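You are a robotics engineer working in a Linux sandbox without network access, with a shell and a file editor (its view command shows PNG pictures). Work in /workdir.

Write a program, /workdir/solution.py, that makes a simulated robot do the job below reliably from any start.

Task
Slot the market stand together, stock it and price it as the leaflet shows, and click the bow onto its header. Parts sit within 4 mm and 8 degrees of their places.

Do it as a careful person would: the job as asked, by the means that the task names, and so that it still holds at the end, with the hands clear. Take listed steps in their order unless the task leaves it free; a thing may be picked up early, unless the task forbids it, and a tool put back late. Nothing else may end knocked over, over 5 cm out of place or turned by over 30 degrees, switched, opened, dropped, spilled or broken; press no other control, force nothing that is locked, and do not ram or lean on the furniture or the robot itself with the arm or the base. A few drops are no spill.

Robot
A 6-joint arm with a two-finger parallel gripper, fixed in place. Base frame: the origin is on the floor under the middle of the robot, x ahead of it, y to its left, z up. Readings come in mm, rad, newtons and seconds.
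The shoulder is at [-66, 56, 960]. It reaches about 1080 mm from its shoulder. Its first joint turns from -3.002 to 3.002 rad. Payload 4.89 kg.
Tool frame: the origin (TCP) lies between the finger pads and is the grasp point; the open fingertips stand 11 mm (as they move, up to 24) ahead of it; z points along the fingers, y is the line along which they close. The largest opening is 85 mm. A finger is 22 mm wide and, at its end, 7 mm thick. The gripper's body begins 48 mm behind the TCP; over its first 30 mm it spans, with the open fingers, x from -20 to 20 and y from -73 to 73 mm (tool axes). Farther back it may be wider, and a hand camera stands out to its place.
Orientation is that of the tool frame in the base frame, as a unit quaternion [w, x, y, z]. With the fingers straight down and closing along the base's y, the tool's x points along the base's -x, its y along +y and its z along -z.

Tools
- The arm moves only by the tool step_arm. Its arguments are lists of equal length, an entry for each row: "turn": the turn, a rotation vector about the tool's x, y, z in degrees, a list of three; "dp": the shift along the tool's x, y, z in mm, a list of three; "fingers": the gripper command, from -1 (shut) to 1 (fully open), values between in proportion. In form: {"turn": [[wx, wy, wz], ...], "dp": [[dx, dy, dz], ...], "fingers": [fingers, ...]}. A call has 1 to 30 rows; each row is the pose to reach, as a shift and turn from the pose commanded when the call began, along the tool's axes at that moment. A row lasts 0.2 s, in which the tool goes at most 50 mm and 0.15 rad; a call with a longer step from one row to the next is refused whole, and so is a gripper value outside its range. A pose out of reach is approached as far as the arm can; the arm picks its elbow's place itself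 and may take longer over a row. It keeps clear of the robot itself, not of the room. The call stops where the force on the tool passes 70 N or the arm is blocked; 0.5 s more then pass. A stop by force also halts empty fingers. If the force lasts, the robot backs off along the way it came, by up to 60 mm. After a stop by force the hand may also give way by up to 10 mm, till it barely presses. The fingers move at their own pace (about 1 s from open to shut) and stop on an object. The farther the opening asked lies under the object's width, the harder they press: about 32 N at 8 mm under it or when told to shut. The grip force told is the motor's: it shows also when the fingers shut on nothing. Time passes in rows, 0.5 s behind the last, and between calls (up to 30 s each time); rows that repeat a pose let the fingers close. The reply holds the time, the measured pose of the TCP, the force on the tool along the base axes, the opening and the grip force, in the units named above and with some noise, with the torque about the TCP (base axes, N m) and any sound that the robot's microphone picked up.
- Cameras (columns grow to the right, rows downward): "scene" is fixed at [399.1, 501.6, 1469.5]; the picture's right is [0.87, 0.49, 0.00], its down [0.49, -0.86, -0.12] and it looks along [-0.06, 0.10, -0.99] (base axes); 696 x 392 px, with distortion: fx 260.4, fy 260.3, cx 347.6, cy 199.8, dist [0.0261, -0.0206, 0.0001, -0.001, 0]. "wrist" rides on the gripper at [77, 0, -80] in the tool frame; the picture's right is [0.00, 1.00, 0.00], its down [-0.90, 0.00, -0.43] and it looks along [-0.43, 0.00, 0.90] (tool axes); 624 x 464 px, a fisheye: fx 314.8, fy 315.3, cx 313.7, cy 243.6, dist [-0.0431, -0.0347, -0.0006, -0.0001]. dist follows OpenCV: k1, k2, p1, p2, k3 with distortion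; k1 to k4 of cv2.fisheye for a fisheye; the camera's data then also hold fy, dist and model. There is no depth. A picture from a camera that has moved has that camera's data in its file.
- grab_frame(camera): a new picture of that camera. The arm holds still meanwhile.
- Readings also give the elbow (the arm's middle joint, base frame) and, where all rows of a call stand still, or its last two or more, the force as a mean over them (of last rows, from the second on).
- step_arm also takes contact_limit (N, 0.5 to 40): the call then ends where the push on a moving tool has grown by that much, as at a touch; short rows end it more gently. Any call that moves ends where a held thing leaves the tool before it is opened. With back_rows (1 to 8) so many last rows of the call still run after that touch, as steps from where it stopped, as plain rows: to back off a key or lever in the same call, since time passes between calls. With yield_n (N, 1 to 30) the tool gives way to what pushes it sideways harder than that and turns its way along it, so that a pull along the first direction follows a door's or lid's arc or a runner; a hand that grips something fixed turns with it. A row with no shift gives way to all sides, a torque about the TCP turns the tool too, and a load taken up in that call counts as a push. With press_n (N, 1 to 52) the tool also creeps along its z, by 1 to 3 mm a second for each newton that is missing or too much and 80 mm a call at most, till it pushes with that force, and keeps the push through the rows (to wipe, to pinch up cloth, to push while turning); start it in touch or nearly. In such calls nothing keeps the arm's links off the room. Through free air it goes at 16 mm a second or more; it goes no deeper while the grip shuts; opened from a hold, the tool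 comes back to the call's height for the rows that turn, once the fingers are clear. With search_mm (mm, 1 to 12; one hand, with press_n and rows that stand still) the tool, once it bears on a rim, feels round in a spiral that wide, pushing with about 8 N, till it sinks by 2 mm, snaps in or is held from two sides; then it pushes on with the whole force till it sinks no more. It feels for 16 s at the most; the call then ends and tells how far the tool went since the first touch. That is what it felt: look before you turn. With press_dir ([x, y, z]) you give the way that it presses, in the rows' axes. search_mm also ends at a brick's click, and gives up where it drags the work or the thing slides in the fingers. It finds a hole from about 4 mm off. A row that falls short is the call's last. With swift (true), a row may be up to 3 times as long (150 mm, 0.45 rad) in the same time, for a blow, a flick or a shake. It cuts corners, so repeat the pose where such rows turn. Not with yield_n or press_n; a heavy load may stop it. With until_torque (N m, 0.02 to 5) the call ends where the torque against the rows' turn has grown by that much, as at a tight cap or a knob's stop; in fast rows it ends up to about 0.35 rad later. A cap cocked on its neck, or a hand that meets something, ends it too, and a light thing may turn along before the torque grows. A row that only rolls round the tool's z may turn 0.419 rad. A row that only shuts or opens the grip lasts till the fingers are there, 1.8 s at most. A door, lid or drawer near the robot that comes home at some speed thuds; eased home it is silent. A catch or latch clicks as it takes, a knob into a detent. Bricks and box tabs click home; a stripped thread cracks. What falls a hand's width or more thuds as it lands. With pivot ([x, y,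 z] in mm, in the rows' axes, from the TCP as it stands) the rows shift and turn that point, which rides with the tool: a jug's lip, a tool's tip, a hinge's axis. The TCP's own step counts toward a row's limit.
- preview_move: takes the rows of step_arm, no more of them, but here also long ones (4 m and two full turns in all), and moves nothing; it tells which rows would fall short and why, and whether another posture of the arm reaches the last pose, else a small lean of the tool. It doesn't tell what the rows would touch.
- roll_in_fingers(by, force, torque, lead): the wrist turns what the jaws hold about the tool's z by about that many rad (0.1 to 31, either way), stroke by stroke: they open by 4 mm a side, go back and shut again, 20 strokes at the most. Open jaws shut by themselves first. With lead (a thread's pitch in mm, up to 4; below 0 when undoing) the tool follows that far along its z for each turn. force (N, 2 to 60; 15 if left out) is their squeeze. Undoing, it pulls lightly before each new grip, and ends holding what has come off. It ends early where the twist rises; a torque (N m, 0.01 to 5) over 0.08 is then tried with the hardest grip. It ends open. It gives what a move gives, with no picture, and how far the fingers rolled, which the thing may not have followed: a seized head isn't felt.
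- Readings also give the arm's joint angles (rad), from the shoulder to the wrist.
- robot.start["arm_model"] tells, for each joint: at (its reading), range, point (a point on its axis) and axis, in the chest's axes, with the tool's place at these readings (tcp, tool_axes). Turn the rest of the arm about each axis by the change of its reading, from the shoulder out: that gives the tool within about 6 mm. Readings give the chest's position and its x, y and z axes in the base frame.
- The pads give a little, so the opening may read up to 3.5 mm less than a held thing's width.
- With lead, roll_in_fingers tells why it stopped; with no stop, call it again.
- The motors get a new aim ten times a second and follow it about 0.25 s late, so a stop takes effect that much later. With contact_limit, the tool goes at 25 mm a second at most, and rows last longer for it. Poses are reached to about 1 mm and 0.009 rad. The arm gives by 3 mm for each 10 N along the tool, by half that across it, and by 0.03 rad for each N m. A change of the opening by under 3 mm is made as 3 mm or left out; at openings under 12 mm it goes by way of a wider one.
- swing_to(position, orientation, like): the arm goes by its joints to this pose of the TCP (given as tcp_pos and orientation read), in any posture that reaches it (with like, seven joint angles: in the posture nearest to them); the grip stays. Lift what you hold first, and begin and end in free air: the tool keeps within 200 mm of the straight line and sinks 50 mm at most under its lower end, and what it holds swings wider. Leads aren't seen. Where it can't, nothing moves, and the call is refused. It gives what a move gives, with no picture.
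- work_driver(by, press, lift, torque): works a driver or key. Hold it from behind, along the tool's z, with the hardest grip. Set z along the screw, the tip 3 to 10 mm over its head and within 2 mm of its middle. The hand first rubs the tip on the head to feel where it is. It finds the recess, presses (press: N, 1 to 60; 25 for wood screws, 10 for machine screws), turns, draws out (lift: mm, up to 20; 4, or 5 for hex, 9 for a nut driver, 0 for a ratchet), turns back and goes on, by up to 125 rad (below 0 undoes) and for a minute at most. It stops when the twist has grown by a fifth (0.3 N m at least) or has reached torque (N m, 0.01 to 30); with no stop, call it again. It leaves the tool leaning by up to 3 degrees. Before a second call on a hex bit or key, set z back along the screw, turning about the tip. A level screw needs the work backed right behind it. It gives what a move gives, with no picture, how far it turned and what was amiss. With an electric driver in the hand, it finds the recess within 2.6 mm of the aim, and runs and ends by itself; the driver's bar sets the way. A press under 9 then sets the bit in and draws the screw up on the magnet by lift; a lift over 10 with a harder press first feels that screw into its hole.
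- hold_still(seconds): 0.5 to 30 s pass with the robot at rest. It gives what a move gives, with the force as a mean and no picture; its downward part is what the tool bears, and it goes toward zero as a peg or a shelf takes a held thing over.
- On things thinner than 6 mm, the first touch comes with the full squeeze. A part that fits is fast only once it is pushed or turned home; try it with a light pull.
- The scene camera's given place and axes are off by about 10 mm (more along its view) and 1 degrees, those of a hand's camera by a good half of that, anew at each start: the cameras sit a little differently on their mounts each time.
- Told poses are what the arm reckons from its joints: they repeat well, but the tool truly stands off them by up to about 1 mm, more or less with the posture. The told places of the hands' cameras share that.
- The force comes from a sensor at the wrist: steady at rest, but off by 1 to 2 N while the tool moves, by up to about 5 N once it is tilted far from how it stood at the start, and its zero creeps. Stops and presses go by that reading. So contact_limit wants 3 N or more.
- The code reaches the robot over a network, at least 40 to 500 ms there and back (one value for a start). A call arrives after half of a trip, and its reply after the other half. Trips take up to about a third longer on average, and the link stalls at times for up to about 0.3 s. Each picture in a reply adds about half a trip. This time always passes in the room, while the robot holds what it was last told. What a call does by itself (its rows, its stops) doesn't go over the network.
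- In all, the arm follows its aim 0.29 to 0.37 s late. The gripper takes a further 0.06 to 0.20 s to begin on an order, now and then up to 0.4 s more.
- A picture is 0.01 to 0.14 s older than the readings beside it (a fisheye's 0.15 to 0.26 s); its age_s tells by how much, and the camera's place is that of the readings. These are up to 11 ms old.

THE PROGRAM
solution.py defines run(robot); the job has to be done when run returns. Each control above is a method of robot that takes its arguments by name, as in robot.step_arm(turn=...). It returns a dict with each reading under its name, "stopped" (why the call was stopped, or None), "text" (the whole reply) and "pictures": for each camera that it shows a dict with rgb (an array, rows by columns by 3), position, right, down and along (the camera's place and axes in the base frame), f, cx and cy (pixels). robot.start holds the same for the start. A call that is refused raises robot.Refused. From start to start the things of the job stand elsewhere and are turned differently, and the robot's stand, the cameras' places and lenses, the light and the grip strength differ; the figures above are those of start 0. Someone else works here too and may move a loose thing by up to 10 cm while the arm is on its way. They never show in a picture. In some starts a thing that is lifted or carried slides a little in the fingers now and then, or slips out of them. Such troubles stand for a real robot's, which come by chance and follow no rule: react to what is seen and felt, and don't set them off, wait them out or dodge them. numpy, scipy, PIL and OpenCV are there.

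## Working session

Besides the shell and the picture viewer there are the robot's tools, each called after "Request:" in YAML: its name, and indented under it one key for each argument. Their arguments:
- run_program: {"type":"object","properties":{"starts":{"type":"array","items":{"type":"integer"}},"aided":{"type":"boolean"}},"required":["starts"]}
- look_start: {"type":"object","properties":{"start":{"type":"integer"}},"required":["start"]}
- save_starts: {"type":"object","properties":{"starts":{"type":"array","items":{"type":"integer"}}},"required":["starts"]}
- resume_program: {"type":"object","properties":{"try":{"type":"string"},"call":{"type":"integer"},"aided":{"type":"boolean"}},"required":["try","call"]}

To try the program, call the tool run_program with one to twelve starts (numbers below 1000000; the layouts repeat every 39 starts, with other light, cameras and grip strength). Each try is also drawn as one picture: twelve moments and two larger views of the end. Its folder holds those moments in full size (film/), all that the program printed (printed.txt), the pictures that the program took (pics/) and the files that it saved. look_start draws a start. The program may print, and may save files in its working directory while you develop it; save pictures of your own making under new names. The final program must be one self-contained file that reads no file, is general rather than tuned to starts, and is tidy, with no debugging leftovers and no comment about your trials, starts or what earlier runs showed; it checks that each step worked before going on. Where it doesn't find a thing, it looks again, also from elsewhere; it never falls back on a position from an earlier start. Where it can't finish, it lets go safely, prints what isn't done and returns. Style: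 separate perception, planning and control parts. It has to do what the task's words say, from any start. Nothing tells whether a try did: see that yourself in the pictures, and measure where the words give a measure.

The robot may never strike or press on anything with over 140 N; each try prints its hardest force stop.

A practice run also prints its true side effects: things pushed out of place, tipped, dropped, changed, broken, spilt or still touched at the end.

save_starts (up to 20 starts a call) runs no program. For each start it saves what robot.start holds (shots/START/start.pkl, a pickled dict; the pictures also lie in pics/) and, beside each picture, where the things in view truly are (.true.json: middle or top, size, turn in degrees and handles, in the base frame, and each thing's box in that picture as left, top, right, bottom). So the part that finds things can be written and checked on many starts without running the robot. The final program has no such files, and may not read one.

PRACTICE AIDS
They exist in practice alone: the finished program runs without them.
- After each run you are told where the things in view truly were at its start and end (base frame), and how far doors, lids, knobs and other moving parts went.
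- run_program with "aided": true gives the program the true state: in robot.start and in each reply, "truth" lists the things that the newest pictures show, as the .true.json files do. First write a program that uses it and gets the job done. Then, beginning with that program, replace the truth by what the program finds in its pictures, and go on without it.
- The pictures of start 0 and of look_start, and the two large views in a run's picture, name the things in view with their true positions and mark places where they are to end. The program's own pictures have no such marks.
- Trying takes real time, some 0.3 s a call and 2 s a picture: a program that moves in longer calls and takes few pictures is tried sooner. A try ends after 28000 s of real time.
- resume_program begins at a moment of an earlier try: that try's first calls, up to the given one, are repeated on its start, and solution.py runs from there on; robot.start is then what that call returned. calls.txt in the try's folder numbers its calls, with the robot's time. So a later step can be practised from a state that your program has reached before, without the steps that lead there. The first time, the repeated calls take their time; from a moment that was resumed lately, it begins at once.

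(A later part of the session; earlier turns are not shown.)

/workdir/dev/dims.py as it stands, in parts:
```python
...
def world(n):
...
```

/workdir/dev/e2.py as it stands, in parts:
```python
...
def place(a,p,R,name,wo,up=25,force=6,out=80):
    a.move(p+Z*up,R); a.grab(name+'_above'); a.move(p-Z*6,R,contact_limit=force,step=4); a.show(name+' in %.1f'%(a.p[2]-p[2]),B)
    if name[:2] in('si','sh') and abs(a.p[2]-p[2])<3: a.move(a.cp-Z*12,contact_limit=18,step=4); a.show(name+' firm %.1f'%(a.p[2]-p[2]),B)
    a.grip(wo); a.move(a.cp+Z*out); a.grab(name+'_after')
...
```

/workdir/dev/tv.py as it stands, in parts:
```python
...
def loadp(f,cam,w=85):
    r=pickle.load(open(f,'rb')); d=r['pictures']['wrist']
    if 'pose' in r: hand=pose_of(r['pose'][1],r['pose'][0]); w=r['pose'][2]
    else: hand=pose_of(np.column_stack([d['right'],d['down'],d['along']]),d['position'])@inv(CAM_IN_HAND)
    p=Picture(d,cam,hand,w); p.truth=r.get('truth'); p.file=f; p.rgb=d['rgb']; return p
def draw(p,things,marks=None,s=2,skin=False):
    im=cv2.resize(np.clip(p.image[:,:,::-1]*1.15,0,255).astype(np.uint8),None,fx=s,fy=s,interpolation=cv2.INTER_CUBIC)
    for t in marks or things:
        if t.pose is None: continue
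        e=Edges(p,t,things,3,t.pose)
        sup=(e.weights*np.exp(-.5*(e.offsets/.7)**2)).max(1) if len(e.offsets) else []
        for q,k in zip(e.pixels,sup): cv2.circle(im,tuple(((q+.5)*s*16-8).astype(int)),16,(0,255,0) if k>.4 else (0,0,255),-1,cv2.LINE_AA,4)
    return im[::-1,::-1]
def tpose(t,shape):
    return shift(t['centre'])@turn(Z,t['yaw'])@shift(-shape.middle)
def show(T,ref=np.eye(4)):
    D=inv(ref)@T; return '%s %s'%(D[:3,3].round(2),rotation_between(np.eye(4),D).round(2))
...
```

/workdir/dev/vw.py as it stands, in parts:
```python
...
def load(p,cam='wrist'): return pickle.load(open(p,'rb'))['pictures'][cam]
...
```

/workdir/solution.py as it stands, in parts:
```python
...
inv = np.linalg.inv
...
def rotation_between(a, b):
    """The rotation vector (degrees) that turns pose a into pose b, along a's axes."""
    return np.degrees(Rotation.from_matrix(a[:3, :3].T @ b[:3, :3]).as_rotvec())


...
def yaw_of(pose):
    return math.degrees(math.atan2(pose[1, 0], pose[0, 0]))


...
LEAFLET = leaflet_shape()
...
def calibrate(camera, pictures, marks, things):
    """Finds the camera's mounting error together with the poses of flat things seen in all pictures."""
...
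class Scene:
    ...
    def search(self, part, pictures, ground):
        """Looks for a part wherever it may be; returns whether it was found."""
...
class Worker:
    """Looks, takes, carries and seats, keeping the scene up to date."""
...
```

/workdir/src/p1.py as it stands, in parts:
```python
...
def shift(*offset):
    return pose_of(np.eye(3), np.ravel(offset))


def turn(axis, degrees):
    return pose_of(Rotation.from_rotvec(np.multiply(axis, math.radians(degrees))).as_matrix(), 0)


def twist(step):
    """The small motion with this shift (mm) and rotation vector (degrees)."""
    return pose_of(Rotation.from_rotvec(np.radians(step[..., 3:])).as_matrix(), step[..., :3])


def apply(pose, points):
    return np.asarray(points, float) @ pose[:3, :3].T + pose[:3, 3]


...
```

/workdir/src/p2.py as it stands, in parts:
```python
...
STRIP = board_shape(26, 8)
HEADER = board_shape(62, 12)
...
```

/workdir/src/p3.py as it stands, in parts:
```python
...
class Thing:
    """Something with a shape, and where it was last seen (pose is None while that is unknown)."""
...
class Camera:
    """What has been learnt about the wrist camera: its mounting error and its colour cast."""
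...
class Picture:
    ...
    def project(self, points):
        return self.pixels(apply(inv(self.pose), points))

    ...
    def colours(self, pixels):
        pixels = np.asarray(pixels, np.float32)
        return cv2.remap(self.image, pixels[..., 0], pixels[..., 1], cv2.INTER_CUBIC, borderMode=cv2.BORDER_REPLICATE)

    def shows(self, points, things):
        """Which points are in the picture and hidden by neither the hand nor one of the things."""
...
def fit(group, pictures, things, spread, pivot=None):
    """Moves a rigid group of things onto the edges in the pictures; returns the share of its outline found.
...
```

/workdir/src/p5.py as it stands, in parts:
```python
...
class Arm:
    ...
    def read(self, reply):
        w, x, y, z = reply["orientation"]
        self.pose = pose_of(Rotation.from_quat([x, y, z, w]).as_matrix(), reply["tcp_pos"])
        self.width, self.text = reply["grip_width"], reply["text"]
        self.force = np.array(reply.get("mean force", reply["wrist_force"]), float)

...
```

```bash
cd /workdir && cat runs/027_start1016/log.txt | cut -c1-420; diff <(sed -n 244,287p runs/027_start1016/calls.txt) <(sed -n 244,287p runs/025_start1016/calls.txt) | head -30
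```

```text
time: 510.1
tcp_pos: [249.8, 631.6, 893.6]
orientation: [0.001, 0.945, -0.327, 0.003]
wrist_force: [0.1, -0.1, -0.9]
moment: [0.0, 0.01, 0.01]
grip_width: 55.9
finger_force: 41.1
joint angles: [1.077, 0.508, 0.0, 1.587, 2.093, 1.578, -1.398]
elbow: [151.9, 185.0, 1330.9]
joints allow a turn about the tool's z of: [4.363, -1.571]
chest position: [-0.0, 0.1, 960.2]
chest axes: [[1.0, 0.0, 0.0], [0.0, 1.0, 0.0], [0.0, 0.0, 1.0]]
[('white stand shelf', [273.0, 613.0, 888.0]), ('white stand shelf', [112.0, 882.0, 783.0]), ('white stand shelf', [172.0, 943.0, 783.0])]
   pic 0 call 1 t 510.1
[{'name': 'white stand shelf', 'centre': [273.0, 613.0, 888.0], 'size': [256.0, 56.0, 14.0], 'yaw': -39.0, 'tilt': 0, 'foot_top_z': [880.0, 895.0]}, {'name': 'white stand shelf', 'centre': [112.0, 882.0, 783.0], 'size': [256.0, 56.0, 14.0], 'yaw': -45.0, 'tilt': 0, 'foot_top_z': [776.0, 790.0]}, {'name': 'white stand shelf', 'centre': [172.0, 943.0, 783.0], 'size': [256.0, 56.0, 14.0], 'yaw': -45.0, 'tilt': 0, 'foot_
time: 511.7
tcp_pos: [249.8, 631.6, 893.6]
orientation: [0.001, 0.945, -0.327, 0.003]
wrist_force: [0.0, 0.1, -1.3]
mean force: [-0.01, -0.06, -0.99]
moment: [-0.01, 0.02, -0.01]
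grip_width: 55.9
finger_force: 40.6
joint angles: [1.077, 0.508, 0.0, 1.587, 2.093, 1.578, -1.398]
elbow: [151.9, 185.0, 1330.9]
joints allow a turn about the tool's z of: [4.363, -1.571]
chest position: [-0.0, 0.1, 960.2]
chest axes: [[1.0, 0.0, 0.0], [0.0, 1.0, 0.0], [0.0, 0.0, 1.0]]
   pic 1 call 3 t 511.7
[{'name': 'white stand shelf', 'centre': [273.0, 613.0, 888.0], 'size': [256.0, 56.0, 14.0], 'yaw': -39.0, 'tilt': 0, 'foot_top_z': [880.0, 895.0]}, {'name': 'white stand shelf', 'centre': [112.0, 882.0, 783.0], 'size': [256.0, 56.0, 14.0], 'yaw': -45.0, 'tilt': 0, 'foot_top_z': [776.0, 790.0]}, {'name': 'white stand shelf', 'centre': [172.0, 943.0, 783.0], 'size': [256.0, 56.0, 14.0], 'yaw': -45.0, 'tilt': 0, 'foot_
7,44c7,44
< 250 452.5 s step_arm
< 251 453.8 s step_arm
< 252 456.7 s step_arm
< 253 457.8 s step_arm
< 254 458.2 s grab_frame
< 255 459.6 s step_arm
< 256 462.4 s step_arm
< 257 463.6 s step_arm
< 258 463.9 s grab_frame
< 259 465.3 s step_arm
< 260 469.5 s step_arm
< 261 470.7 s step_arm
< 262 471.0 s grab_frame
< 263 473.8 s step_arm
< 264 477.0 s step_arm
< 265 478.2 s step_arm
< 266 478.5 s grab_frame
< 267 479.9 s step_arm
< 268 482.9 s step_arm
< 269 484.1 s step_arm
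< 270 484.4 s grab_frame
< 271 485.9 s step_arm
< 272 490.1 s step_arm
< 273 491.2 s step_arm
< 274 491.5 s grab_frame
< 275 494.6 s step_arm
< 276 497.3 s step_arm
< 277 498.5 s step_arm
< 278 498.8 s grab_frame
```

```bash
cd /workdir && sed -n 1,116p runs/025_start1016/log.txt | cut -c1-150 | grep -v "confirm .*card\|search" | head -110
```

```text
   pic 0 call 4 t 6.8
   pic 1 call 7 t 11.0
   pic 2 call 10 t 15.2
base/tray 0.47252694 [np.float32(0.27770194), np.float32(0.16173504)]
   pic 3 call 13 t 24.3
   pic 4 call 16 t 28.6
   pic 5 call 19 t 32.8
base/tray 0.50389075 [np.float32(0.23928651), np.float32(0.17618023)]
   pic 6 call 23 t 39.8
   pic 7 call 27 t 45.6
   pic 8 call 31 t 51.7
   pic 9 call 35 t 59.3
   pic 10 call 39 t 65.8
   pic 11 call 43 t 71.9
   pic 12 call 47 t 79.0
calibrate 0.688880443572998 [ 3.9 -0.9  2.5] [-0.1 -0.1  0. ]
   pic 13 call 51 t 87.7
   pic 14 call 55 t 93.7
calibrate 0.8553864359855652 [ 3.6 -0.7  2.5] [-0.1 -0.1  0. ] 3
leaflet 0.22879964113235474 [-212.7  114.5    0. ] [ 0.   0.  -0.3] [1.2 1.  0.8]
  confirm left side 0.78 None [0.1 0.4 0. ] [ 0.  -0.2 -0.2]
  confirm right side 0.77 None [-0.   0.3  0. ] [-0.  -0.  -0.1]
  confirm header 0.69 0.75 [ 0.5 -0.4 -0. ] [-0.1 -0.  -0.1]
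  confirm name strip 0.60 0.65 [ 0.4 -1.   0. ] [-1.2  0.  -0.2]
MOVE right side cost 0.0 [ 0. -3. 64.] 0 20.0 [ 0. -0. 22.]
   pic 15 call 59 t 109.8
  confirm right side 0.75 None [0.2 0.5 0. ] [-0.  -0.2 -0.1]
   pic 16 call 63 t 114.8
  confirm right side 0.70 None [-0.  -0.4  0. ] [ 0.  -0.2  0.1]
  confirm right side 0.72 None [ 0.   0.3 -0. ] [-0.   0.2 -0.1]
  gripped right side 6.1 [ 0.3 -0.2 -0.1] [-0.1 -0.1 -0. ]
   pic 17 call 71 t 132.2
  in hand 0.62 [ 0.7  0.7 -1.1] [-0.6  0.1 -0.1]
  confirm base 0.77 None [ 0.  0. -0.] [0. 0. 0.]
  place moved [ 0.2 -0.1 -0. ] [0. 0. 0.]
  seat 0 left 1.0 [-1.5  0.3  2. ]
    firm 0.9 [-0.6  0.4  1.6] False
   pic 18 call 81 t 147.8
  misfit right side 0.69 None [-0.1 -0.4  0.7] [-0.3  0.   0.1]
  confirm right side 0.67 None [-0.1  0.9  0. ] [-0.   0.1 -0. ]
MOVE left side cost 0.0 [ 0. -3. 64.] 0 20.0 [ 0. -0.  5.]
   pic 19 call 85 t 154.5
  confirm left side 0.74 None [-0.1  0.1  0. ] [ 0.  -0.   0.1]
   pic 20 call 89 t 159.5
  confirm left side 0.70 None [-0.1  0.2 -0. ] [-0.   0.2 -0. ]
  confirm left side 0.71 None [-0.  -0.1  0. ] [ 0. -0. -0.]
  gripped left side 6.1 [ 0.2  0.  -0.1] [-0.2  0.   0.1]
   pic 21 call 96 t 170.4
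  in hand 0.72 [ 0.1  0.7 -0.3] [ 0.1  0.4 -0.1]
  confirm base 0.73 None [ 0. -0.  0.] [ 0.  0. -0.]
  place moved [-0.7 -0.9 -0. ] [0. 0. 0.]
  seat 0 left 9.3 [0.8 0.3 0. ]
    wiggle 8.9 [2.7 2.7 3.7]
    wiggle 8.6 [3.3 3.2 3.6]
   pic 22 call 105 t 184.3
  in hand 0.72 [ 0.4 -0.   0.7] [0.1 2.2 0.2]
  confirm base 0.73 None [0.1 0.  0. ] [ 0.  0. -0.]
  place moved [ 0.4 -1.2  0. ] [ 0.   0.  -0.3]
  seat 1 left 2.3 [ 0.4  0.3 -0.5]
    wiggle 1.8 [ 0.3 -0.1  1.5]
    firm 1.7 [ 1.1  0.9 -1.1] False
   pic 23 call 116 t 201.7
  misfit left side 0.76 None [ 0.1 -0.7  0.8] [-0.3 -0.2 -0.1]
  confirm left side 0.75 None [0.5 0.7 0. ] [-0.  -0.2 -0.1]
MOVE name strip cost 7.9 [-9.  0. 14.] 12 17.821527342897262 [  0.  -0. -73.]
   pic 24 call 120 t 215.0
  confirm name strip 0.78 0.9 [-0.4  5.1  0.3] [10.  0.  0.]
   pic 25 call 127 t 227.4
   pic 26 call 131 t 233.1
   pic 27 call 135 t 240.2
  confirm name strip 0.69 0.81 [ 0.5 -0.7  0. ] [-1.2  0.  -0.2]
   pic 28 call 139 t 246.4
   pic 29 call 143 t 252.3
   pic 30 call 147 t 259.3
  confirm name strip 0.65 0.76 [ 0.2 -0.4  0. ] [-0.9  0.  -0.2]
MOVE name strip cost 7.9 [-9.  0. 14.] 12 17.821527342897262 [  0.  -0. -73.]
   pic 31 call 151 t 270.3
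  confirm name strip 0.76 0.9 [-0.8  4.6  0.2] [ 9.9 -0.   0. ]
   pic 32 call 158 t 282.9
   pic 33 call 162 t 288.5
   pic 34 call 166 t 295.6
  confirm name strip 0.72 0.81 [ 0.5 -1.   0. ] [-1.4  0.  -0.2]
   pic 35 call 170 t 301.7
   pic 36 call 174 t 307.6
   pic 37 call 178 t 314.7
  confirm name strip 0.65 0.77 [ 0.3 -0.5  0. ] [-0.9  0.  -0.2]
MOVE name strip cost 7.9 [-9.  0. 14.] 12 17.821527342897262 [  0.  -0. -73.]
   pic 38 call 182 t 325.5
  confirm name strip 0.76 0.91 [-0.5  4.7  0.2] [10.2 -0.   0. ]
   pic 39 call 189 t 338.1
   pic 40 call 193 t 343.7
   pic 41 call 197 t 350.8
  confirm name strip 0.66 0.81 [ 0.6 -1.   0. ] [-1.6  0.  -0.2]
   pic 42 call 201 t 357.0
   pic 43 call 205 t 362.9
   pic 44 call 209 t 370.1
  confirm name strip 0.67 0.79 [ 0.5 -0.4  0. ] [-0.6  0.  -0.2]
MOVE name strip cost 7.9 [-9.  0. 14.] 12 17.821527342897262 [  0.  -0. -73.]
   pic 45 call 213 t 381.0
  confirm name strip 0.62 0.81 [-0.3  0.1 -0. ] [ 0.4 -0.   0. ]
   pic 46 call 217 t 386.4
  confirm name strip 0.50 0.75 [ 0.5  0.2 -0. ] [ 0.3  0.  -0.1]
  confirm name strip 0.56 0.79 [-0.5 -0.1 -0. ] [-0.1 -0.   0. ]
```

```bash
cd /workdir && cat > dev/t11.py <<'EOF'
exec(open('/workdir/dev/tv.py').read())
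R='runs/025_start1016/'
cam=Camera(); cam.mount=twist(np.array([3.6,-.7,2.5,-.1,-.1,0])); cam.white=np.array([1.2,1,.8],np.float32)
p=loadp(R+'p024.pkl',cam)
tr={t['name']:t for t in p.truth}
st=Thing('s',STRIP,'teal',tpose(tr['teal name strip'],STRIP)); print(tr['teal name strip'])
hd=Thing('h',HEADER,'pink',shift(662,567,799)@turn(Z,-39)@shift(-HEADER.middle))
a=draw(p,[st,hd],[st],3)
b0=st.pose; print(fit([st],[p],[st,hd],st.play),show(st.pose,b0))
b=draw(p,[st,hd],[st],3)
cv2.imwrite('view/m.png',np.hstack([a[:,600:1300],b[:,600:1300]]))
EOF
python dev/t11.py
```

```text
{'name': 'teal name strip', 'centre': [643.0, 544.0, 781.0], 'size': [256.0, 6.0, 26.0], 'yaw': -39.0, 'tilt': 0, 'foot_top_z': [768.0, 794.0]}
0.768484354019165 [-0.79  5.82  0.18] [ 8.85  0.01 -0.32]
```

View /workdir/view/m.png

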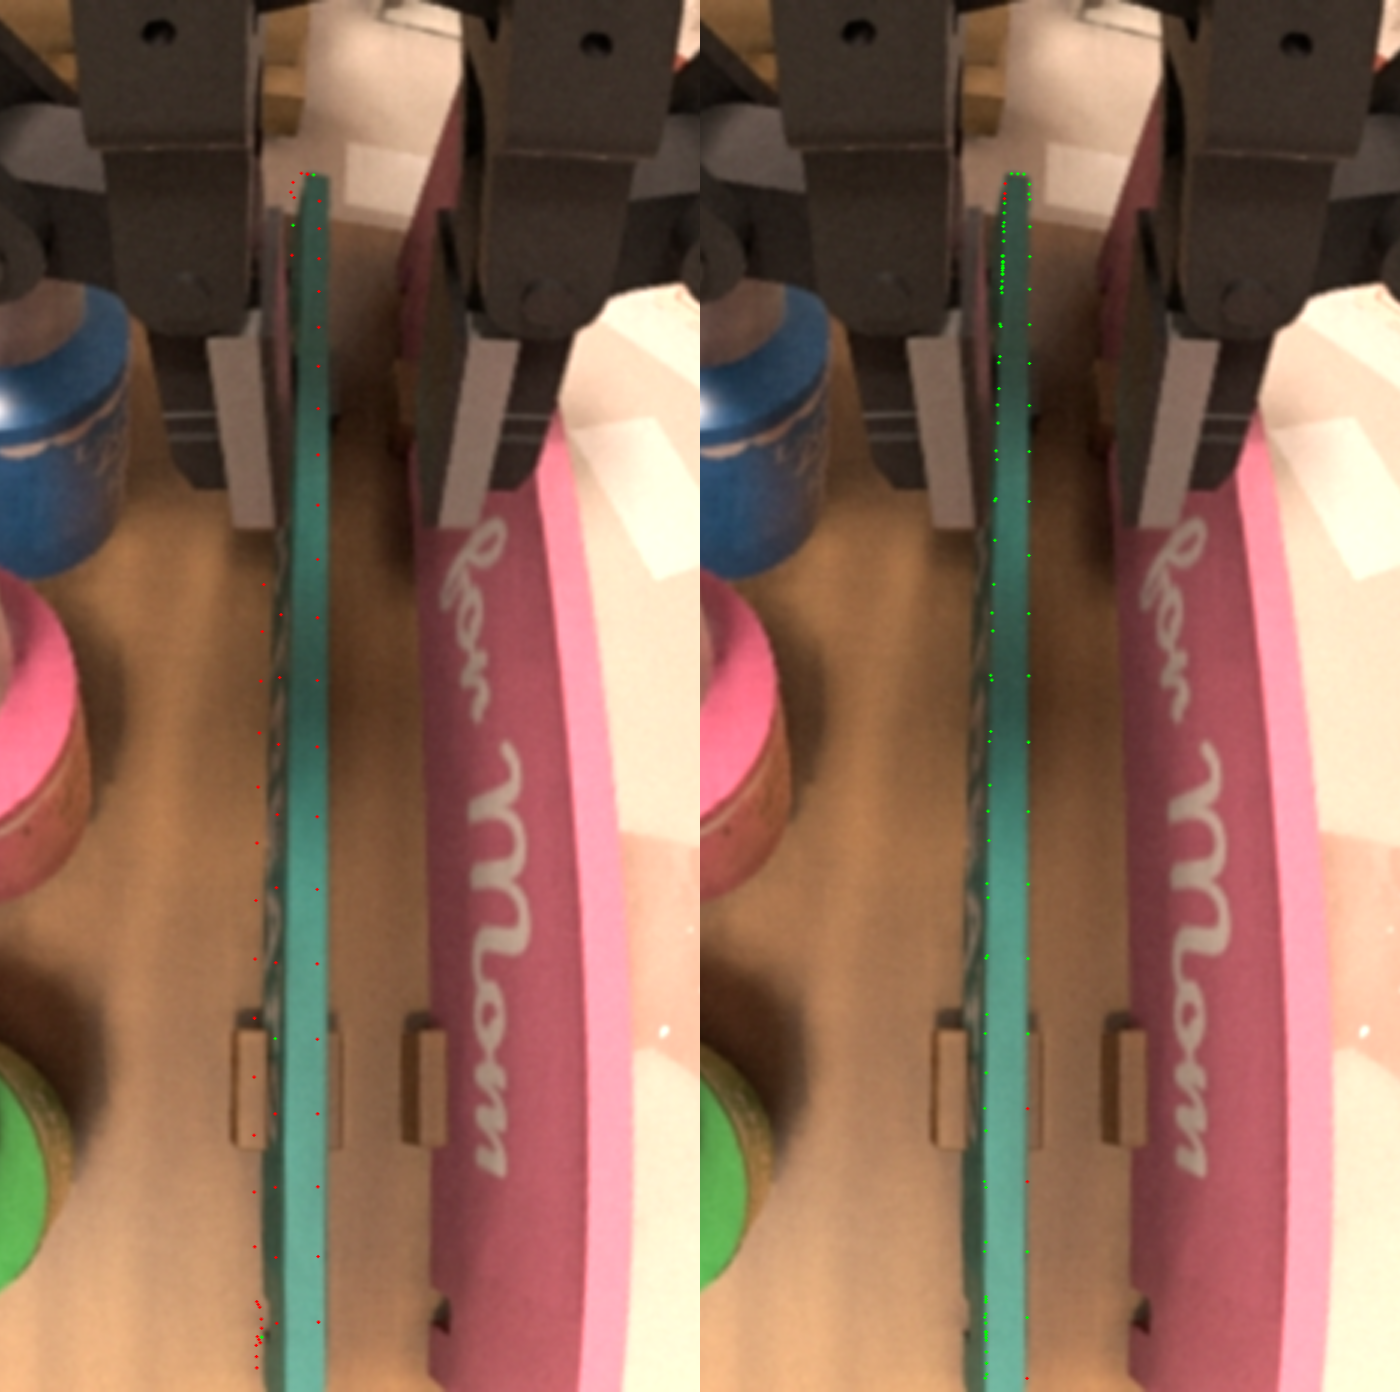

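```bash
cd /workdir && cat dev/t9.py dev/lay.py dev/dims.py | cut -c1-220; time python dev/t9.py 0 8 10 15 19 20 23 27 30 31 33 38 2>&1 | cut -c1-220
```

```text
exec(open('dev/dims.py').read().split("\nif __name__")[0])
def tl(T): a=attitude(T); return '(%d,%d,%d)'%tuple(a)
for n in map(int,sys.argv[1:]):
    W=world(n); B=W['base'].pose; v=round((B[:3,3]@V+133-33)/50)*50+33
    W['leaf']=Thing('leaflet',LEAFLET,None,shift(U*(B[:3,3]@U-215)+V*v+TABLE*Z)@turn(Z,-45)); A=list(W.values())
    S=B@shift(0,0,7); sh=sorted([k for k in W if 'shelf' in k],key=lambda k:W[k].pose[:3,3]@V)
    J=[('side0',S@shift(-112,0,0)),('side1',S@shift(112,0,0)),('strip',S@shift(0,STRIP_Y,14))]+[(k,S@shift(0,y,z)) for k,y,z in zip(sh,SHELF_Y,STEP_Z)]
    for y,z,r,cs in zip(SHELF_Y,STEP_Z,(-76,-10,56),('pink blue yellow','green orange purple','blue pink green')): J+=[(c+str(r),S@shift(x,y,z+4)) for x,c in zip(WELL_X,cs.split())]
    J+=[('card'+c,S@shift(CARD_X,y+CARD_Y,z+4)) for c,y,z in zip('yellow green blue'.split(),SHELF_Y,STEP_Z)]+[('header',S@shift(0,103,194.5))]
    W['bow']=Thing('bow',BOW,'pink',W['tray'].pose@shift(STUB)@shift(0,0,8.3)@turn(Z,90)); A.append(W['bow']); J.append(('bow',S@shift(0,103,246)))
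    print('layout',n)
    for k,G in J:
        t=W[k]; t0=time.time(); T=Terrain(W['base'],W['tray'],[a for a in A if a is not t]); p=plan_move(t,t.pose,[(G,0)]+([(G@turn(Z,180),0)] if k=='bow' else []),T); t1=time.time()
        if p is None: print('  ',k,'NONE')
        else:
            pk=t.pose@leaning(p.lean)@p.grip; pt=p.goal@p.grip; r=route(raised(pk,15),raised(pt,HANDLING[t.shape].entry+6),T,p.width,apply(inv(p.grip),t.shape.skin))
            if os.environ.get('ALL') or p.cost>(5 if k!='strip' or n==16 else 8) or r is None: print('  ',k,'c%.1f'%p.cost,apply(p.grip,[0,0,tip_depth(p.width)]).round(),'lean',p.lean,'o%d'%p.opening,tl(pk),tl(pt),'route
        if k=='header' and (p is None or p.cost>3):
            o=''
            for d in (15,30,45):
                for a in A:
                    if a.name in('base','side','shelf','lotion','candle','fizzer','card'): a.pose=shift(-15*V)@a.pose
                T=Terrain(W['base'],W['tray'],[a for a in A if a is not t]); q=plan_move(t,t.pose,[(shift(-d*V)@G,0)],T); o+=' %d:'%d+(' none' if q is None else 'c%.1f l%d x%d %s'%(q.cost,q.lean,apply(q.grip,[0,0,15])[0]
            print('     ',o)
        t.pose=G
import json,glob,numpy as np
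def layout(n):
    seen={}
    for f in glob.glob('/workdir/shots/%d/pics/*.true.json'%n):
        for t in json.load(open(f))['things']: seen[(t['name'],tuple(t['centre']))]=t
    return list(seen.values())
if __name__=='__main__':
    U=np.array([1,-1,0])/2**.5; V=np.array([1,1,0])/2**.5
    names=set()
    for n in range(39):
        L=layout(n); s=''
        for key in ('base','header','strip','stepped','shelf'):
            for t in L:
                if key in t['name']: s+=' %s(%d,%d,%d)'%(key[:2],U@t['centre'],V@t['centre'],t['yaw']+45)
        g=[round(t['yaw']+45) for t in L if any(k in t['name'] for k in('fizzer','candle','lotion'))]
        print(n,s,g)
        names|={t['name'] for t in L}
    print(names)
exec(open('dev/tv.py').read()); sys.path.insert(0,'dev'); from lay import layout
def world(n):
    L=layout(n); h=[t for t in L if 'header' in t['name']][0]; T=shift(h['centre'][0],h['centre'][1],760)@turn(Z,h['yaw'])@shift(0,-138,0)
    b=[t for t in L if 'base' in t['name']][0]
    W={'base':Thing('base',BASE,None,tpose(b,BASE)),'tray':Thing('tray',TRAY,None,T),'header':Thing('header',HEADER,'pink',T@shift(HEADER_STORE)),'strip':Thing('strip',STRIP,'teal',T@shift(STRIP_STORE))}
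    for k,t in enumerate([t for t in L if 'shelf' in t['name']]): W['shelf%d'%k]=Thing('shelf',SHELF,None,tpose(t,SHELF))
    for k,x in enumerate(RACK_X): W['side%d'%k]=Thing('side',SIDE,None,T@shift(x,RACK_Y,8))
    for y,sh,cs in ((-76,FIZZER,'yellow pink blue'),(-10,CANDLE,'orange purple green'),(56,LOTION,'blue pink green')):
        for x,c in zip((-40,22,84),cs.split()): W[c+str(y)]=Thing({FIZZER:'fizzer',CANDLE:'candle',LOTION:'lotion'}[sh],sh,c,T@shift(x,y,8))
    for x,c in zip(HOLDER_X,'blue yellow green'.split()): W['card'+c]=Thing('card',CARD,c,T@shift(x,HOLDER_Y,8))
    return W
def collect(acc,thing,P,things,reach=4):
    for p in P:
        e=Edges(p,thing,things,reach,thing.pose)
        for s,bp,o,w in zip(e.samples,e.by_pose,e.offsets,e.weights):
            t=s[3:6]
            if abs(t).max()>.9999 and not (thing.shape.walls and abs(t[2])<.5) and not (thing.name=='shelf' and abs(s[0])<50 and abs(s[1])<25 or thing.name=='shelf' and -102<s[0]<-50 and abs(s[1])<25):
                ax=abs(t).argmax(); key=tuple('*' if i==ax else round(float(s[i]),1) for i in range(3)); g=bp[:3].copy(); g[ax]=0
                if thing.shape.walls: r=math.hypot(s[0],s[1]); key=('wall',round(r,1)); g=np.array([bp[:2]@s[:2]/r,0,0])
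            else:
                c=np.zeros(2) if thing.name!='shelf' else np.array([WELL_X[np.abs(s[0]-np.array(WELL_X)).argmin()],0])
                r=np.linalg.norm(s[:2]-c); key=('ring',round(r,1),round(s[2],1)) if abs(t[2])<1e-6 else ('dome',)
                g=np.array([bp[:2]@(s[:2]-c)/r,0,bp[2]]) if key[0]=='ring' else np.array([bp[:3]@(s[:3]-[0,0,24])/20,0,bp[2]])
            acc.setdefault(thing.name,{}).setdefault(key,[]).append((g,o,w))
def report(acc,least=.3,names=None):
    for name,d in acc.items():
        if names and name not in names: continue
        out=[]
        for key,v in d.items():
            if len(v)<25: continue
            g,o,w=(np.array([a[i] for a in v]) for i in range(3))
            st,sup=agree(g*3,o,w,0,np.vstack([np.zeros(3),np.random.randn(30,3)*.6]),(1.5,1,.7,.5,.5,.5))
            s0=(w*np.exp(-.5*(o/.5)**2)).max(1).mean()
            if np.abs(st*3).max()>least or sup.mean()<.3: out.append('%s n%d d%s %.2f>%.2f'%(str(key).replace(' ','').replace("'",'').replace('np.float64',''),len(v),str((st*3).round(1)).replace('  ',' '),s0,sup.mean()))
        print(name,len(d),'; '.join(out))
def white(p,W):
    pts=np.vstack([apply(W[k].pose,[[x,y,14] for x in (-100,-52,0,52,100) for y in(-22,22)]) for k in W if 'shelf' in k])
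    w=np.median(p.colours(p.project(pts)[None])[0],0); return w/w.mean()
if __name__=='__main__':
  acc={}
  for n in (31,22,9,28,19,26,27,34,38,29):
    cam=Camera(); P=[loadp('runs/023_start%d/p%03d.pkl'%(n,k),cam) for k in range(3,11)]; W=world(n); A=list(W.values())
    cam.white=white(P[6],W).astype('f4')
    marks=[W[k] for k in W if k[:4] in('base','shel')]
    s=calibrate(cam,P,marks,A); out='%d %.2f %s'%(n,s,show(cam.mount))
    for k,t in W.items():
        sp={'si':(1.5,2,0,0,1,1),'he':(2,2,0,1,0,1),'st':(2,2,0,1,0,1),'ca':(2,2,0,4,0,1),'tr':(2,2,0,0,0,1),'ba':(1,1,0,0,0,.5),'sh':(1,1,0,0,0,.5)}.get(k[:2],(4,4,0,0,0,0))
        s=fit(t,P,A,sp)
        if s>.45: collect(acc,t,P,A)
        if 0: out+=' %s %.2f'%(k,s)
    print(out)
    print('   ',[(k,(inv(W['tray'].pose)@W[k].pose)[:2,3].round(1).tolist()) for k in ('side0','side1','header','strip','cardblue','cardyellow','cardgreen')]) if 0 else 0
  report(acc,.25,sys.argv[1:])
layout 0
   header c7.5 [-4.  0. 37.] lean 15 o45 (6,32,72) (3,29,97) route (31, 2) 0.6 0.2
       15:c5.6 l12 x0 (2,19,97) 30:c4.2 l9 x0 (0,4,98) 45:c3.3 l9 x0 (0,0,98)
layout 8
   header c7.0 [-25.   0.  38.] lean 12 o40 (4,36,77) (4,34,97) route (31, 2) 0.1 0.0
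       15:c5.0 l9 x0 (1,14,96) 30:c3.7 l9 x0 (1,9,96) 45:c3.0 l9 x0 (0,0,97)
layout 10
   header c5.8 [-3.  0. 37.] lean 12 o40 (6,22,74) (2,19,97) route (30, 2) 0.1 0.0
       15:c4.4 l9 x0 (0,4,97) 30:c3.4 l9 x0 (0,0,97) 45:c3.0 l9 x0 (0,-4,98)
layout 15
   header NONE
       15:c6.8 l12 x0 (4,29,98) 30:c4.9 l9 x0 (3,19,98) 45:c3.9 l6 x0 (0,4,99)
layout 19
   header c5.6 [-4.  0. 37.] lean 9 o35 (4,26,79) (4,24,99) route (31, 2) 0.1 0.1
       15:c4.5 l9 x0 (2,14,99) 30:c3.3 l9 x0 (1,9,-79) 45:c3.0 l9 x0 (0,0,-79)
layout 20
   header NONE
       15:c6.9 l12 x-19 (3,29,96) 30:c4.7 l9 x0 (1,14,95) 45:c3.1 l3 x0 (0,-4,95)
layout 23
   shelf2 c6.3 [17.  0.  2.] lean 9 o68 (16,13,-63) (1,19,-85) route (38, 3) 0.1 0.1
   header c7.1 [-25.   0.  38.] lean 12 o40 (4,36,76) (3,34,96) route (41, 2) 0.1 0.1
       15:c4.9 l9 x0 (1,19,95) 30:c3.6 l6 x0 (0,0,95) 45:c2.8 l6 x0 (-1,-9,96)
layout 27
   header NONE
       15:c5.8 l9 x0 (4,29,98) 30:c4.3 l6 x0 (2,14,98) 45:c3.3 l6 x0 (1,9,98)
layout 30
   header NONE
       15:c5.7 l9 x0 (6,34,-79) 30:c4.4 l6 x0 (3,19,-79) 45:c3.6 l9 x0 (3,19,-78)
layout 31
   shelf2 c5.5 [17.  0.  2.] lean 9 o73 (16,14,-67) (2,19,-83) route (36, 3) 0.1 0.0
   header NONE
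       15: none 30: none 45: none
layout 33
   shelf2 c5.4 [17.  0.  2.] lean 9 o65 (16,14,-66) (3,19,-79) route (35, 2) 0.1 0.1
   header c6.7 [-4.  0. 37.] lean 12 o40 (5,31,76) (5,29,101) route (31, 2) 0.1 0.2
       15:c5.1 l9 x0 (4,19,101) 30:c4.2 l9 x0 (3,14,101) 45:c3.4 l6 x0 (0,0,-77)
layout 38
   header NONE
       15:c6.9 l12 x-19 (3,29,96) 30:c4.9 l9 x0 (1,14,95) 45:c3.7 l9 x0 (0,4,96)
real	1m15.232s
user	1m10.465s
sys	0m0.352s
```

```bash
cd /workdir && cat > dev/rec.py <<'EOF'


# ---- development recorder ----
import pickle as _pickle, re as _re, base64 as _b64, os as _os
_LOG = open('log.txt', 'w')
def note(*a):
    print(*a, file=_LOG); _LOG.flush()
np.set_printoptions(suppress=True, precision=1, linewidth=200)
def show(T, ref=np.eye(4)):
    D = inv(ref) @ T; return '%s %s' % (D[:3, 3].round(1), rotation_between(np.eye(4), D).round(1))
class _Recorder:
    def __init__(s, robot):
        s.r = robot; s.start = robot.start; s.Refused = robot.Refused; s.last = robot.start; s.n = 0; s.k = globals().get('_CALL0', 0)
        s.f = open('steps.txt', 'w'); s.truth = robot.start.get('truth'); s.hook = globals().get('_HOOK')
    def step_arm(s, **kw):
        if s.hook: kw = s.hook(s, kw) or kw
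        s.last = r = s.r.step_arm(**kw); s.k += 1
        print(s.k, r['time'], 'rows', len(kw['dp']), np.round(kw['dp'][-1], 1), np.round(kw['turn'][-1], 1), round(kw['fingers'][-1], 2),
              {k: v for k, v in kw.items() if k not in ('dp', 'turn', 'fingers', 'press_dir')} or '', '->', r['tcp_pos'], r['wrist_force'], r['moment'], r['grip_width'], r['finger_force'], (r['stopped'] or '')[:50], file=s.f, flush=True)
        for l in r['text'].split('\n'):
            if not _re.match('time|tcp_pos|orient|wrist_force|moment|grip_w|finger_f|joint|elbow|chest|mean f', l) and 'changed by as much' not in l:
                note('!! call', s.k, r['time'], r['tcp_pos'], r['grip_width'], l[:200])
        return r
    def grab_frame(s, camera):
        r = s.r.grab_frame(camera=camera); s.k += 1
        w, x, y, z = s.last['orientation']; s.truth = r.get('truth')
        d = dict(r); d['pose'] = (np.array(s.last['tcp_pos']), Rotation.from_quat([x, y, z, w]).as_matrix(), s.last['grip_width'])
        if s.worker: d['state'] = _state(s.worker)
        _pickle.dump(d, open('p%03d.pkl' % s.n, 'wb')); note('   pic', s.n, 'call', s.k, 't', s.last['time']); s.n += 1
        return r
    worker = None
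def _state(w):
    c = w.scene
    return dict(mount=c.camera.mount, white=c.camera.white, poses=[t.pose for t in c.things], opening=w.arm.opening,
                placed=[None if p.part is None else c.parts.index(p.part) for p in c.places],
                extra={k: v for k, v in vars(c).items() if k in globals().get('_KEEP', ('homes', 'clutter'))})
def _restore(w, d):
    c = w.scene; c.camera.mount, c.camera.white, w.arm.opening = d['mount'], d['white'], d['opening']
    for t, p in zip(c.things, d['poses']): t.pose = p
    for p, k in zip(c.places, d['placed']): p.part = None if k is None else c.parts[k]
    vars(c).update(d.get('extra', {}))
_init, _fill, _survey = Worker.__init__, Worker.fill, Worker.survey
def _winit(w, robot):
    _init(w, robot); robot.worker = w
def _wfill(w, place):
    if place.part is None and _re.search(globals().get('_ONLY', ''), place.name):
        _pickle.dump(_state(w), open('s%04d.pkl' % w.robot.k, 'wb')); note('FILL', place.name, 'after call', w.robot.k)
        _fill(w, place)
def _wsurvey(w):
    if '_STATE' in globals(): _restore(w, _pickle.loads(_b64.b64decode(_STATE)))
    else: _survey(w)
Worker.__init__, Worker.fill, Worker.survey = _winit, _wfill, _wsurvey
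_run = run
def run(robot):
    import time, traceback
    t0 = time.process_time(); r = _Recorder(robot)
    try: _run(r)
    except Exception: note(traceback.format_exc()); print(traceback.format_exc()[-500:])
    if r.worker: _pickle.dump(_state(r.worker), open('s%04d.pkl' % r.k, 'wb'))
    print('calls', r.k, 'pics', r.n, 'cpu', round(time.process_time() - t0), 'time', r.last['time'])
EOF
cat > dev/mk.sh <<'EOF'
#!/bin/bash
# dev build: sources + optional experiment + recorder.  STATE=runs/X/sNNNN.pkl resumes, ONLY=regex limits places
cd /workdir; { cat src/p[1-9].py $@
[ -n "$STATE" ] && python - <<PY
import base64,pickle,re
d=pickle.load(open("$STATE",'rb')); d=d.get('state',d)
print("\n_STATE = %r\n_CALL0 = %d"%(base64.b64encode(pickle.dumps(d)).decode(), int("${CALL:-0}") or int(re.findall(r'(\d+)\.pkl',"$STATE")[0])))
PY
[ -n "$ONLY" ] && echo -e "\n_ONLY = '$ONLY'"
cat dev/rec.py; } > solution.py; python -c "import ast;ast.parse(open('solution.py').read())"
EOF
cat > dev/t12.py <<'EOF'
exec(open('dev/dims.py').read().split("\nif __name__")[0])
for n in (31,22,9,28,3,10,19,26,27,34,38,29):
    cam=Camera(); P=[loadp('runs/023_start%d/p%03d.pkl'%(n,k),cam) for k in range(0,11)]; W=world(n); A=list(W.values())
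    calibrate(cam,P[3:],[W[k] for k in W if k[:4] in('base','shel')],A)
    B=W['base'].pose; L=Thing('l',LEAFLET); A.append(L); res=[]; t0=time.time()
    for yaw in (-6,-2,2,6):
      for y in (120,145):
        L.pose=B@turn(Z,yaw)@shift(-215,y,0); s=fit([L],P,A,(12,10,0,0,0,2)); res.append((round(s,2),L.pose))
    s,Pz=max(res,key=lambda r:r[0])
    print(n,[r[0] for r in res],show(Pz,B),round(yaw_of(Pz),1),round(yaw_of(B),1),(np.array([U,V])@(Pz-B)[:3,3]).round(),round(time.time()-t0,1))
EOF
python dev/t12.py
```

```text
31 [0.38, 0.3, 0.65, 0.65, 0.65, 0.65, 0.65, 0.65] [-236.1   140.16   -0.  ] [0.   0.   1.11] -45.0 -46.1 [-233.  145.] 3.3
22 [0.59, 0.29, 0.6, 0.59, 0.59, 0.39, 0.22, 0.32] [-197.12  130.42    0.  ] [ 0.    0.   -0.32] -44.4 -44.1 [-199.  127.] 2.7
9 [0.34, 0.34, 0.58, 0.57, 0.58, 0.58, 0.26, 0.58] [-223.29  140.3     0.  ] [0.   0.   1.58] -44.2 -45.8 [-221.  143.] 3.0
28 [0.68, 0.66, 0.68, 0.67, 0.27, 0.68, 0.22, 0.35] [-211.5   152.53   -0.  ] [ 0.    0.   -4.08] -44.4 -40.4 [-223.  135.] 2.4
3 [0.13, 0.22, 0.13, 0.22, 0.14, 0.14, 0.14, 0.14] [-204.74  187.61   -0.  ] [ 0.    0.   -3.88] -43.5 -39.6 [-222.  167.] 2.1
10 [0.6, 0.29, 0.62, 0.62, 0.62, 0.62, 0.36, 0.61] [-212.83  138.34    0.  ] [0.   0.   1.82] -45.1 -47.0 [-208.  146.] 3.5
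19 [0.37, 0.29, 0.63, 0.61, 0.64, 0.64, 0.42, 0.63] [-223.93  135.48   -0.  ] [0.   0.   1.25] -45.4 -46.7 [-220.  142.] 2.7
26 [0.62, 0.28, 0.66, 0.59, 0.67, 0.66, 0.59, 0.41] [-209.02  125.8     0.  ] [0.   0.   1.98] -45.3 -47.3 [-204.  134.] 3.7
27 [0.56, 0.3, 0.71, 0.33, 0.71, 0.7, 0.7, 0.7] [-213.78  124.15    0.  ] [ 0.    0.   -0.03] -45.2 -45.2 [-213.  125.] 3.7
34 [0.62, 0.25, 0.62, 0.26, 0.63, 0.38, 0.63, 0.41] [-210.25  123.24   -0.  ] [ 0.    0.   -0.09] -45.1 -45.0 [-210.  123.] 2.2
38 [0.66, 0.66, 0.66, 0.66, 0.49, 0.67, 0.23, 0.38] [-208.62  142.92    0.  ] [ 0.    0.   -2.68] -44.4 -41.7 [-217.  131.] 2.7
29 [0.64, 0.28, 0.69, 0.68, 0.69, 0.69, 0.64, 0.68] [-215.65  125.29    0.  ] [0.   0.   0.56] -44.9 -45.5 [-215.  127.] 4.3
```

```bash
cd /workdir && cat > dev/t13.py <<'EOF'
exec(open('dev/dims.py').read().split("\nif __name__")[0])
for n in (3,):
    cam=Camera(); P=[loadp('runs/023_start%d/p%03d.pkl'%(n,k),cam) for k in range(0,11)]; W=world(n); A=list(W.values())
    calibrate(cam,P[3:],[W[k] for k in W if k[:4] in('base','shel')],A)
    B=W['base'].pose; L=Thing('l',LEAFLET); A.append(L); res=[]; t0=time.time()
    for yaw in (-4,0,4):
      for y in (120,145,170,195,220):
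       for x in (-240,-215,-190):
        L.pose=B@turn(Z,yaw)@shift(x,y,0); s=fit([L],P,A,(12,10,0,0,0,2)); res.append((round(s,2),L.pose))
    s,Pz=max(res,key=lambda r:r[0]); L.pose=Pz
    print(n,[r[0] for r in res],show(Pz,B),round(yaw_of(Pz),1),round(yaw_of(B),1),(np.array([U,V])@(Pz-B)[:3,3]).round(),round(time.time()-t0,1))
    cv2.imwrite('view/m.png',np.hstack([draw(P[k],A,[L],1) for k in (0,1,9)]))
EOF
python dev/t13.py
```

```text
3 [0.12, 0.13, 0.13, 0.19, 0.22, 0.2, 0.23, 0.21, 0.22, 0.2, 0.22, 0.21, 0.24, 0.25, 0.24, 0.13, 0.13, 0.14, 0.18, 0.15, 0.19, 0.2, 0.23, 0.22, 0.2, 0.23, 0.22, 0.24, 0.24, 0.25, 0.12, 0.12, 0.12, 0.14, 0.14, 0.15, 0.17, 0.19, 0.19, 0.19, 0.2, 0.23, 0.2, 0.21, 0.22] [-203.72  231.17   -0.  ] [ 0.    0.   -2.65] -42.2 -39.6 [-225.  211.] 8.9
```

View /workdir/view/m.png

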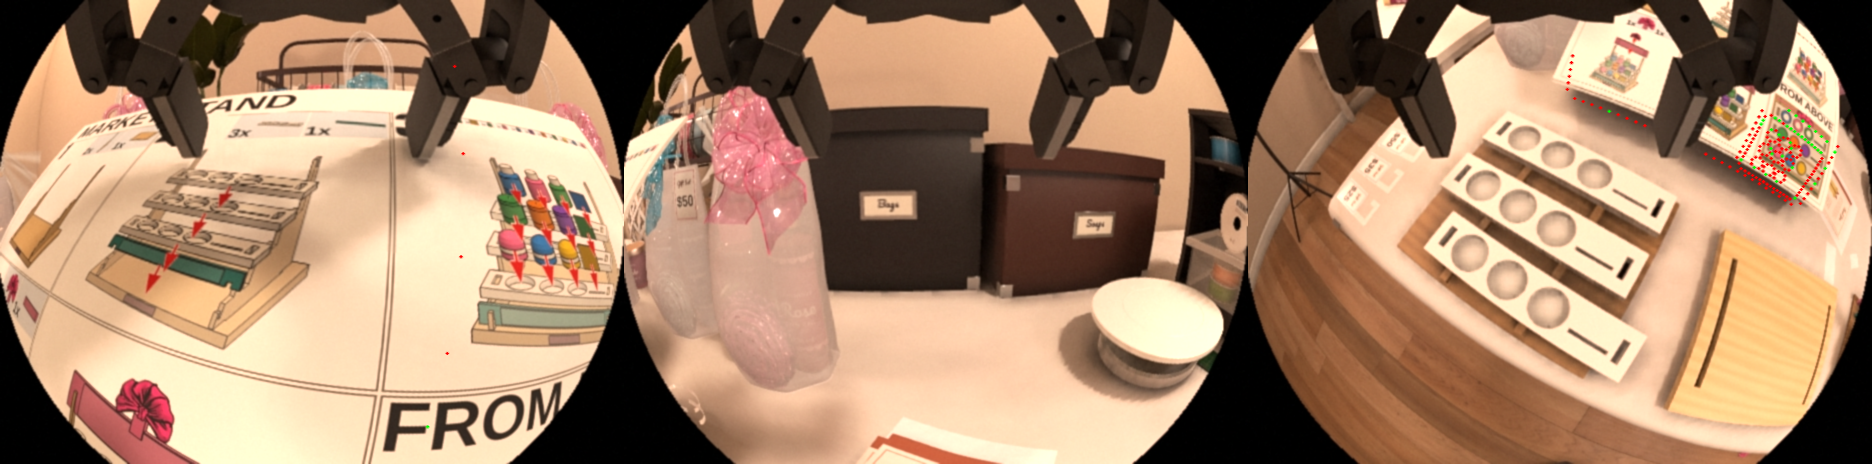

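```bash
cd /workdir && cat > dev/t13.py <<'EOF'
exec(open('dev/dims.py').read().split("\nif __name__")[0])
out=[]
for n in (31,22,9,28,3,10,19,26,27,34,38,29):
    cam=Camera(); P=[loadp('runs/023_start%d/p%03d.pkl'%(n,k),cam) for k in range(0,11)]; W=world(n); A=list(W.values())
    calibrate(cam,P[3:],[W[k] for k in W if k[:4] in('base','shel')],A)
    B=W['base'].pose; L=Thing('l',LEAFLET); A.append(L); res=[]; t0=time.time()
    for y in range(125,330,25):
      for yaw in (0,-4,4):
        L.pose=B@turn(Z,yaw)@shift(-215,y,0); s=fit([L],P,A,(12,10,0,0,0,2)); res.append((round(s,2),L.pose))
      if max(r[0] for r in res)>.5: break
    s,Pz=max(res,key=lambda r:r[0]); L.pose=Pz
    print(n,s,len(res),show(Pz,B),round(time.time()-t0,1))
    g=np.stack(np.meshgrid(np.arange(70,200,.65),np.arange(130,5,-.65),[0]),-1)[:,:,0]; g=apply(Pz@turn(X,76),g)
    p=max(P,key=lambda p:p.shows(g[::20,::20].reshape(-1,3),A[:-1]).mean()*np.ptp(p.project(g[::20,::20].reshape(-1,3)),axis=0).prod())
    out.append(p.colours(p.project(g)).clip(0,255).astype('u1')[:,:,::-1])
cv2.imwrite('view/m.png',np.vstack([np.hstack(out[:6]),np.hstack(out[6:])]))
EOF
python dev/t13.py
```

```text
31 0.65 3 [-235.91  138.34   -0.  ] [0.   0.   1.83] 0.8
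22 0.6 3 [-197.12  130.44   -0.  ] [ 0.    0.   -0.32] 0.8
9 0.58 3 [-223.3   140.31   -0.  ] [0.   0.   1.58] 0.8
28 0.68 3 [-211.5   152.53   -0.  ] [ 0.    0.   -4.08] 0.8
3 0.27 27 [-197.53  288.8    -0.  ] [ 0.    0.   -4.08] 5.4
10 0.62 3 [-212.83  138.33    0.  ] [0.   0.   1.82] 0.8
19 0.64 3 [-223.93  135.39   -0.  ] [0.  0.  1.3] 0.9
26 0.67 3 [-209.02  125.81   -0.  ] [0.   0.   1.98] 0.9
27 0.71 3 [-213.8   123.86    0.  ] [0.  0.  0.1] 0.8
34 0.63 3 [-210.25  123.25   -0.  ] [ 0.   0.  -0.1] 0.7
38 0.67 3 [-208.62  142.91   -0.  ] [ 0.    0.   -2.67] 0.8
29 0.69 3 [-215.62  125.2    -0.  ] [0.  0.  0.6] 0.8
```

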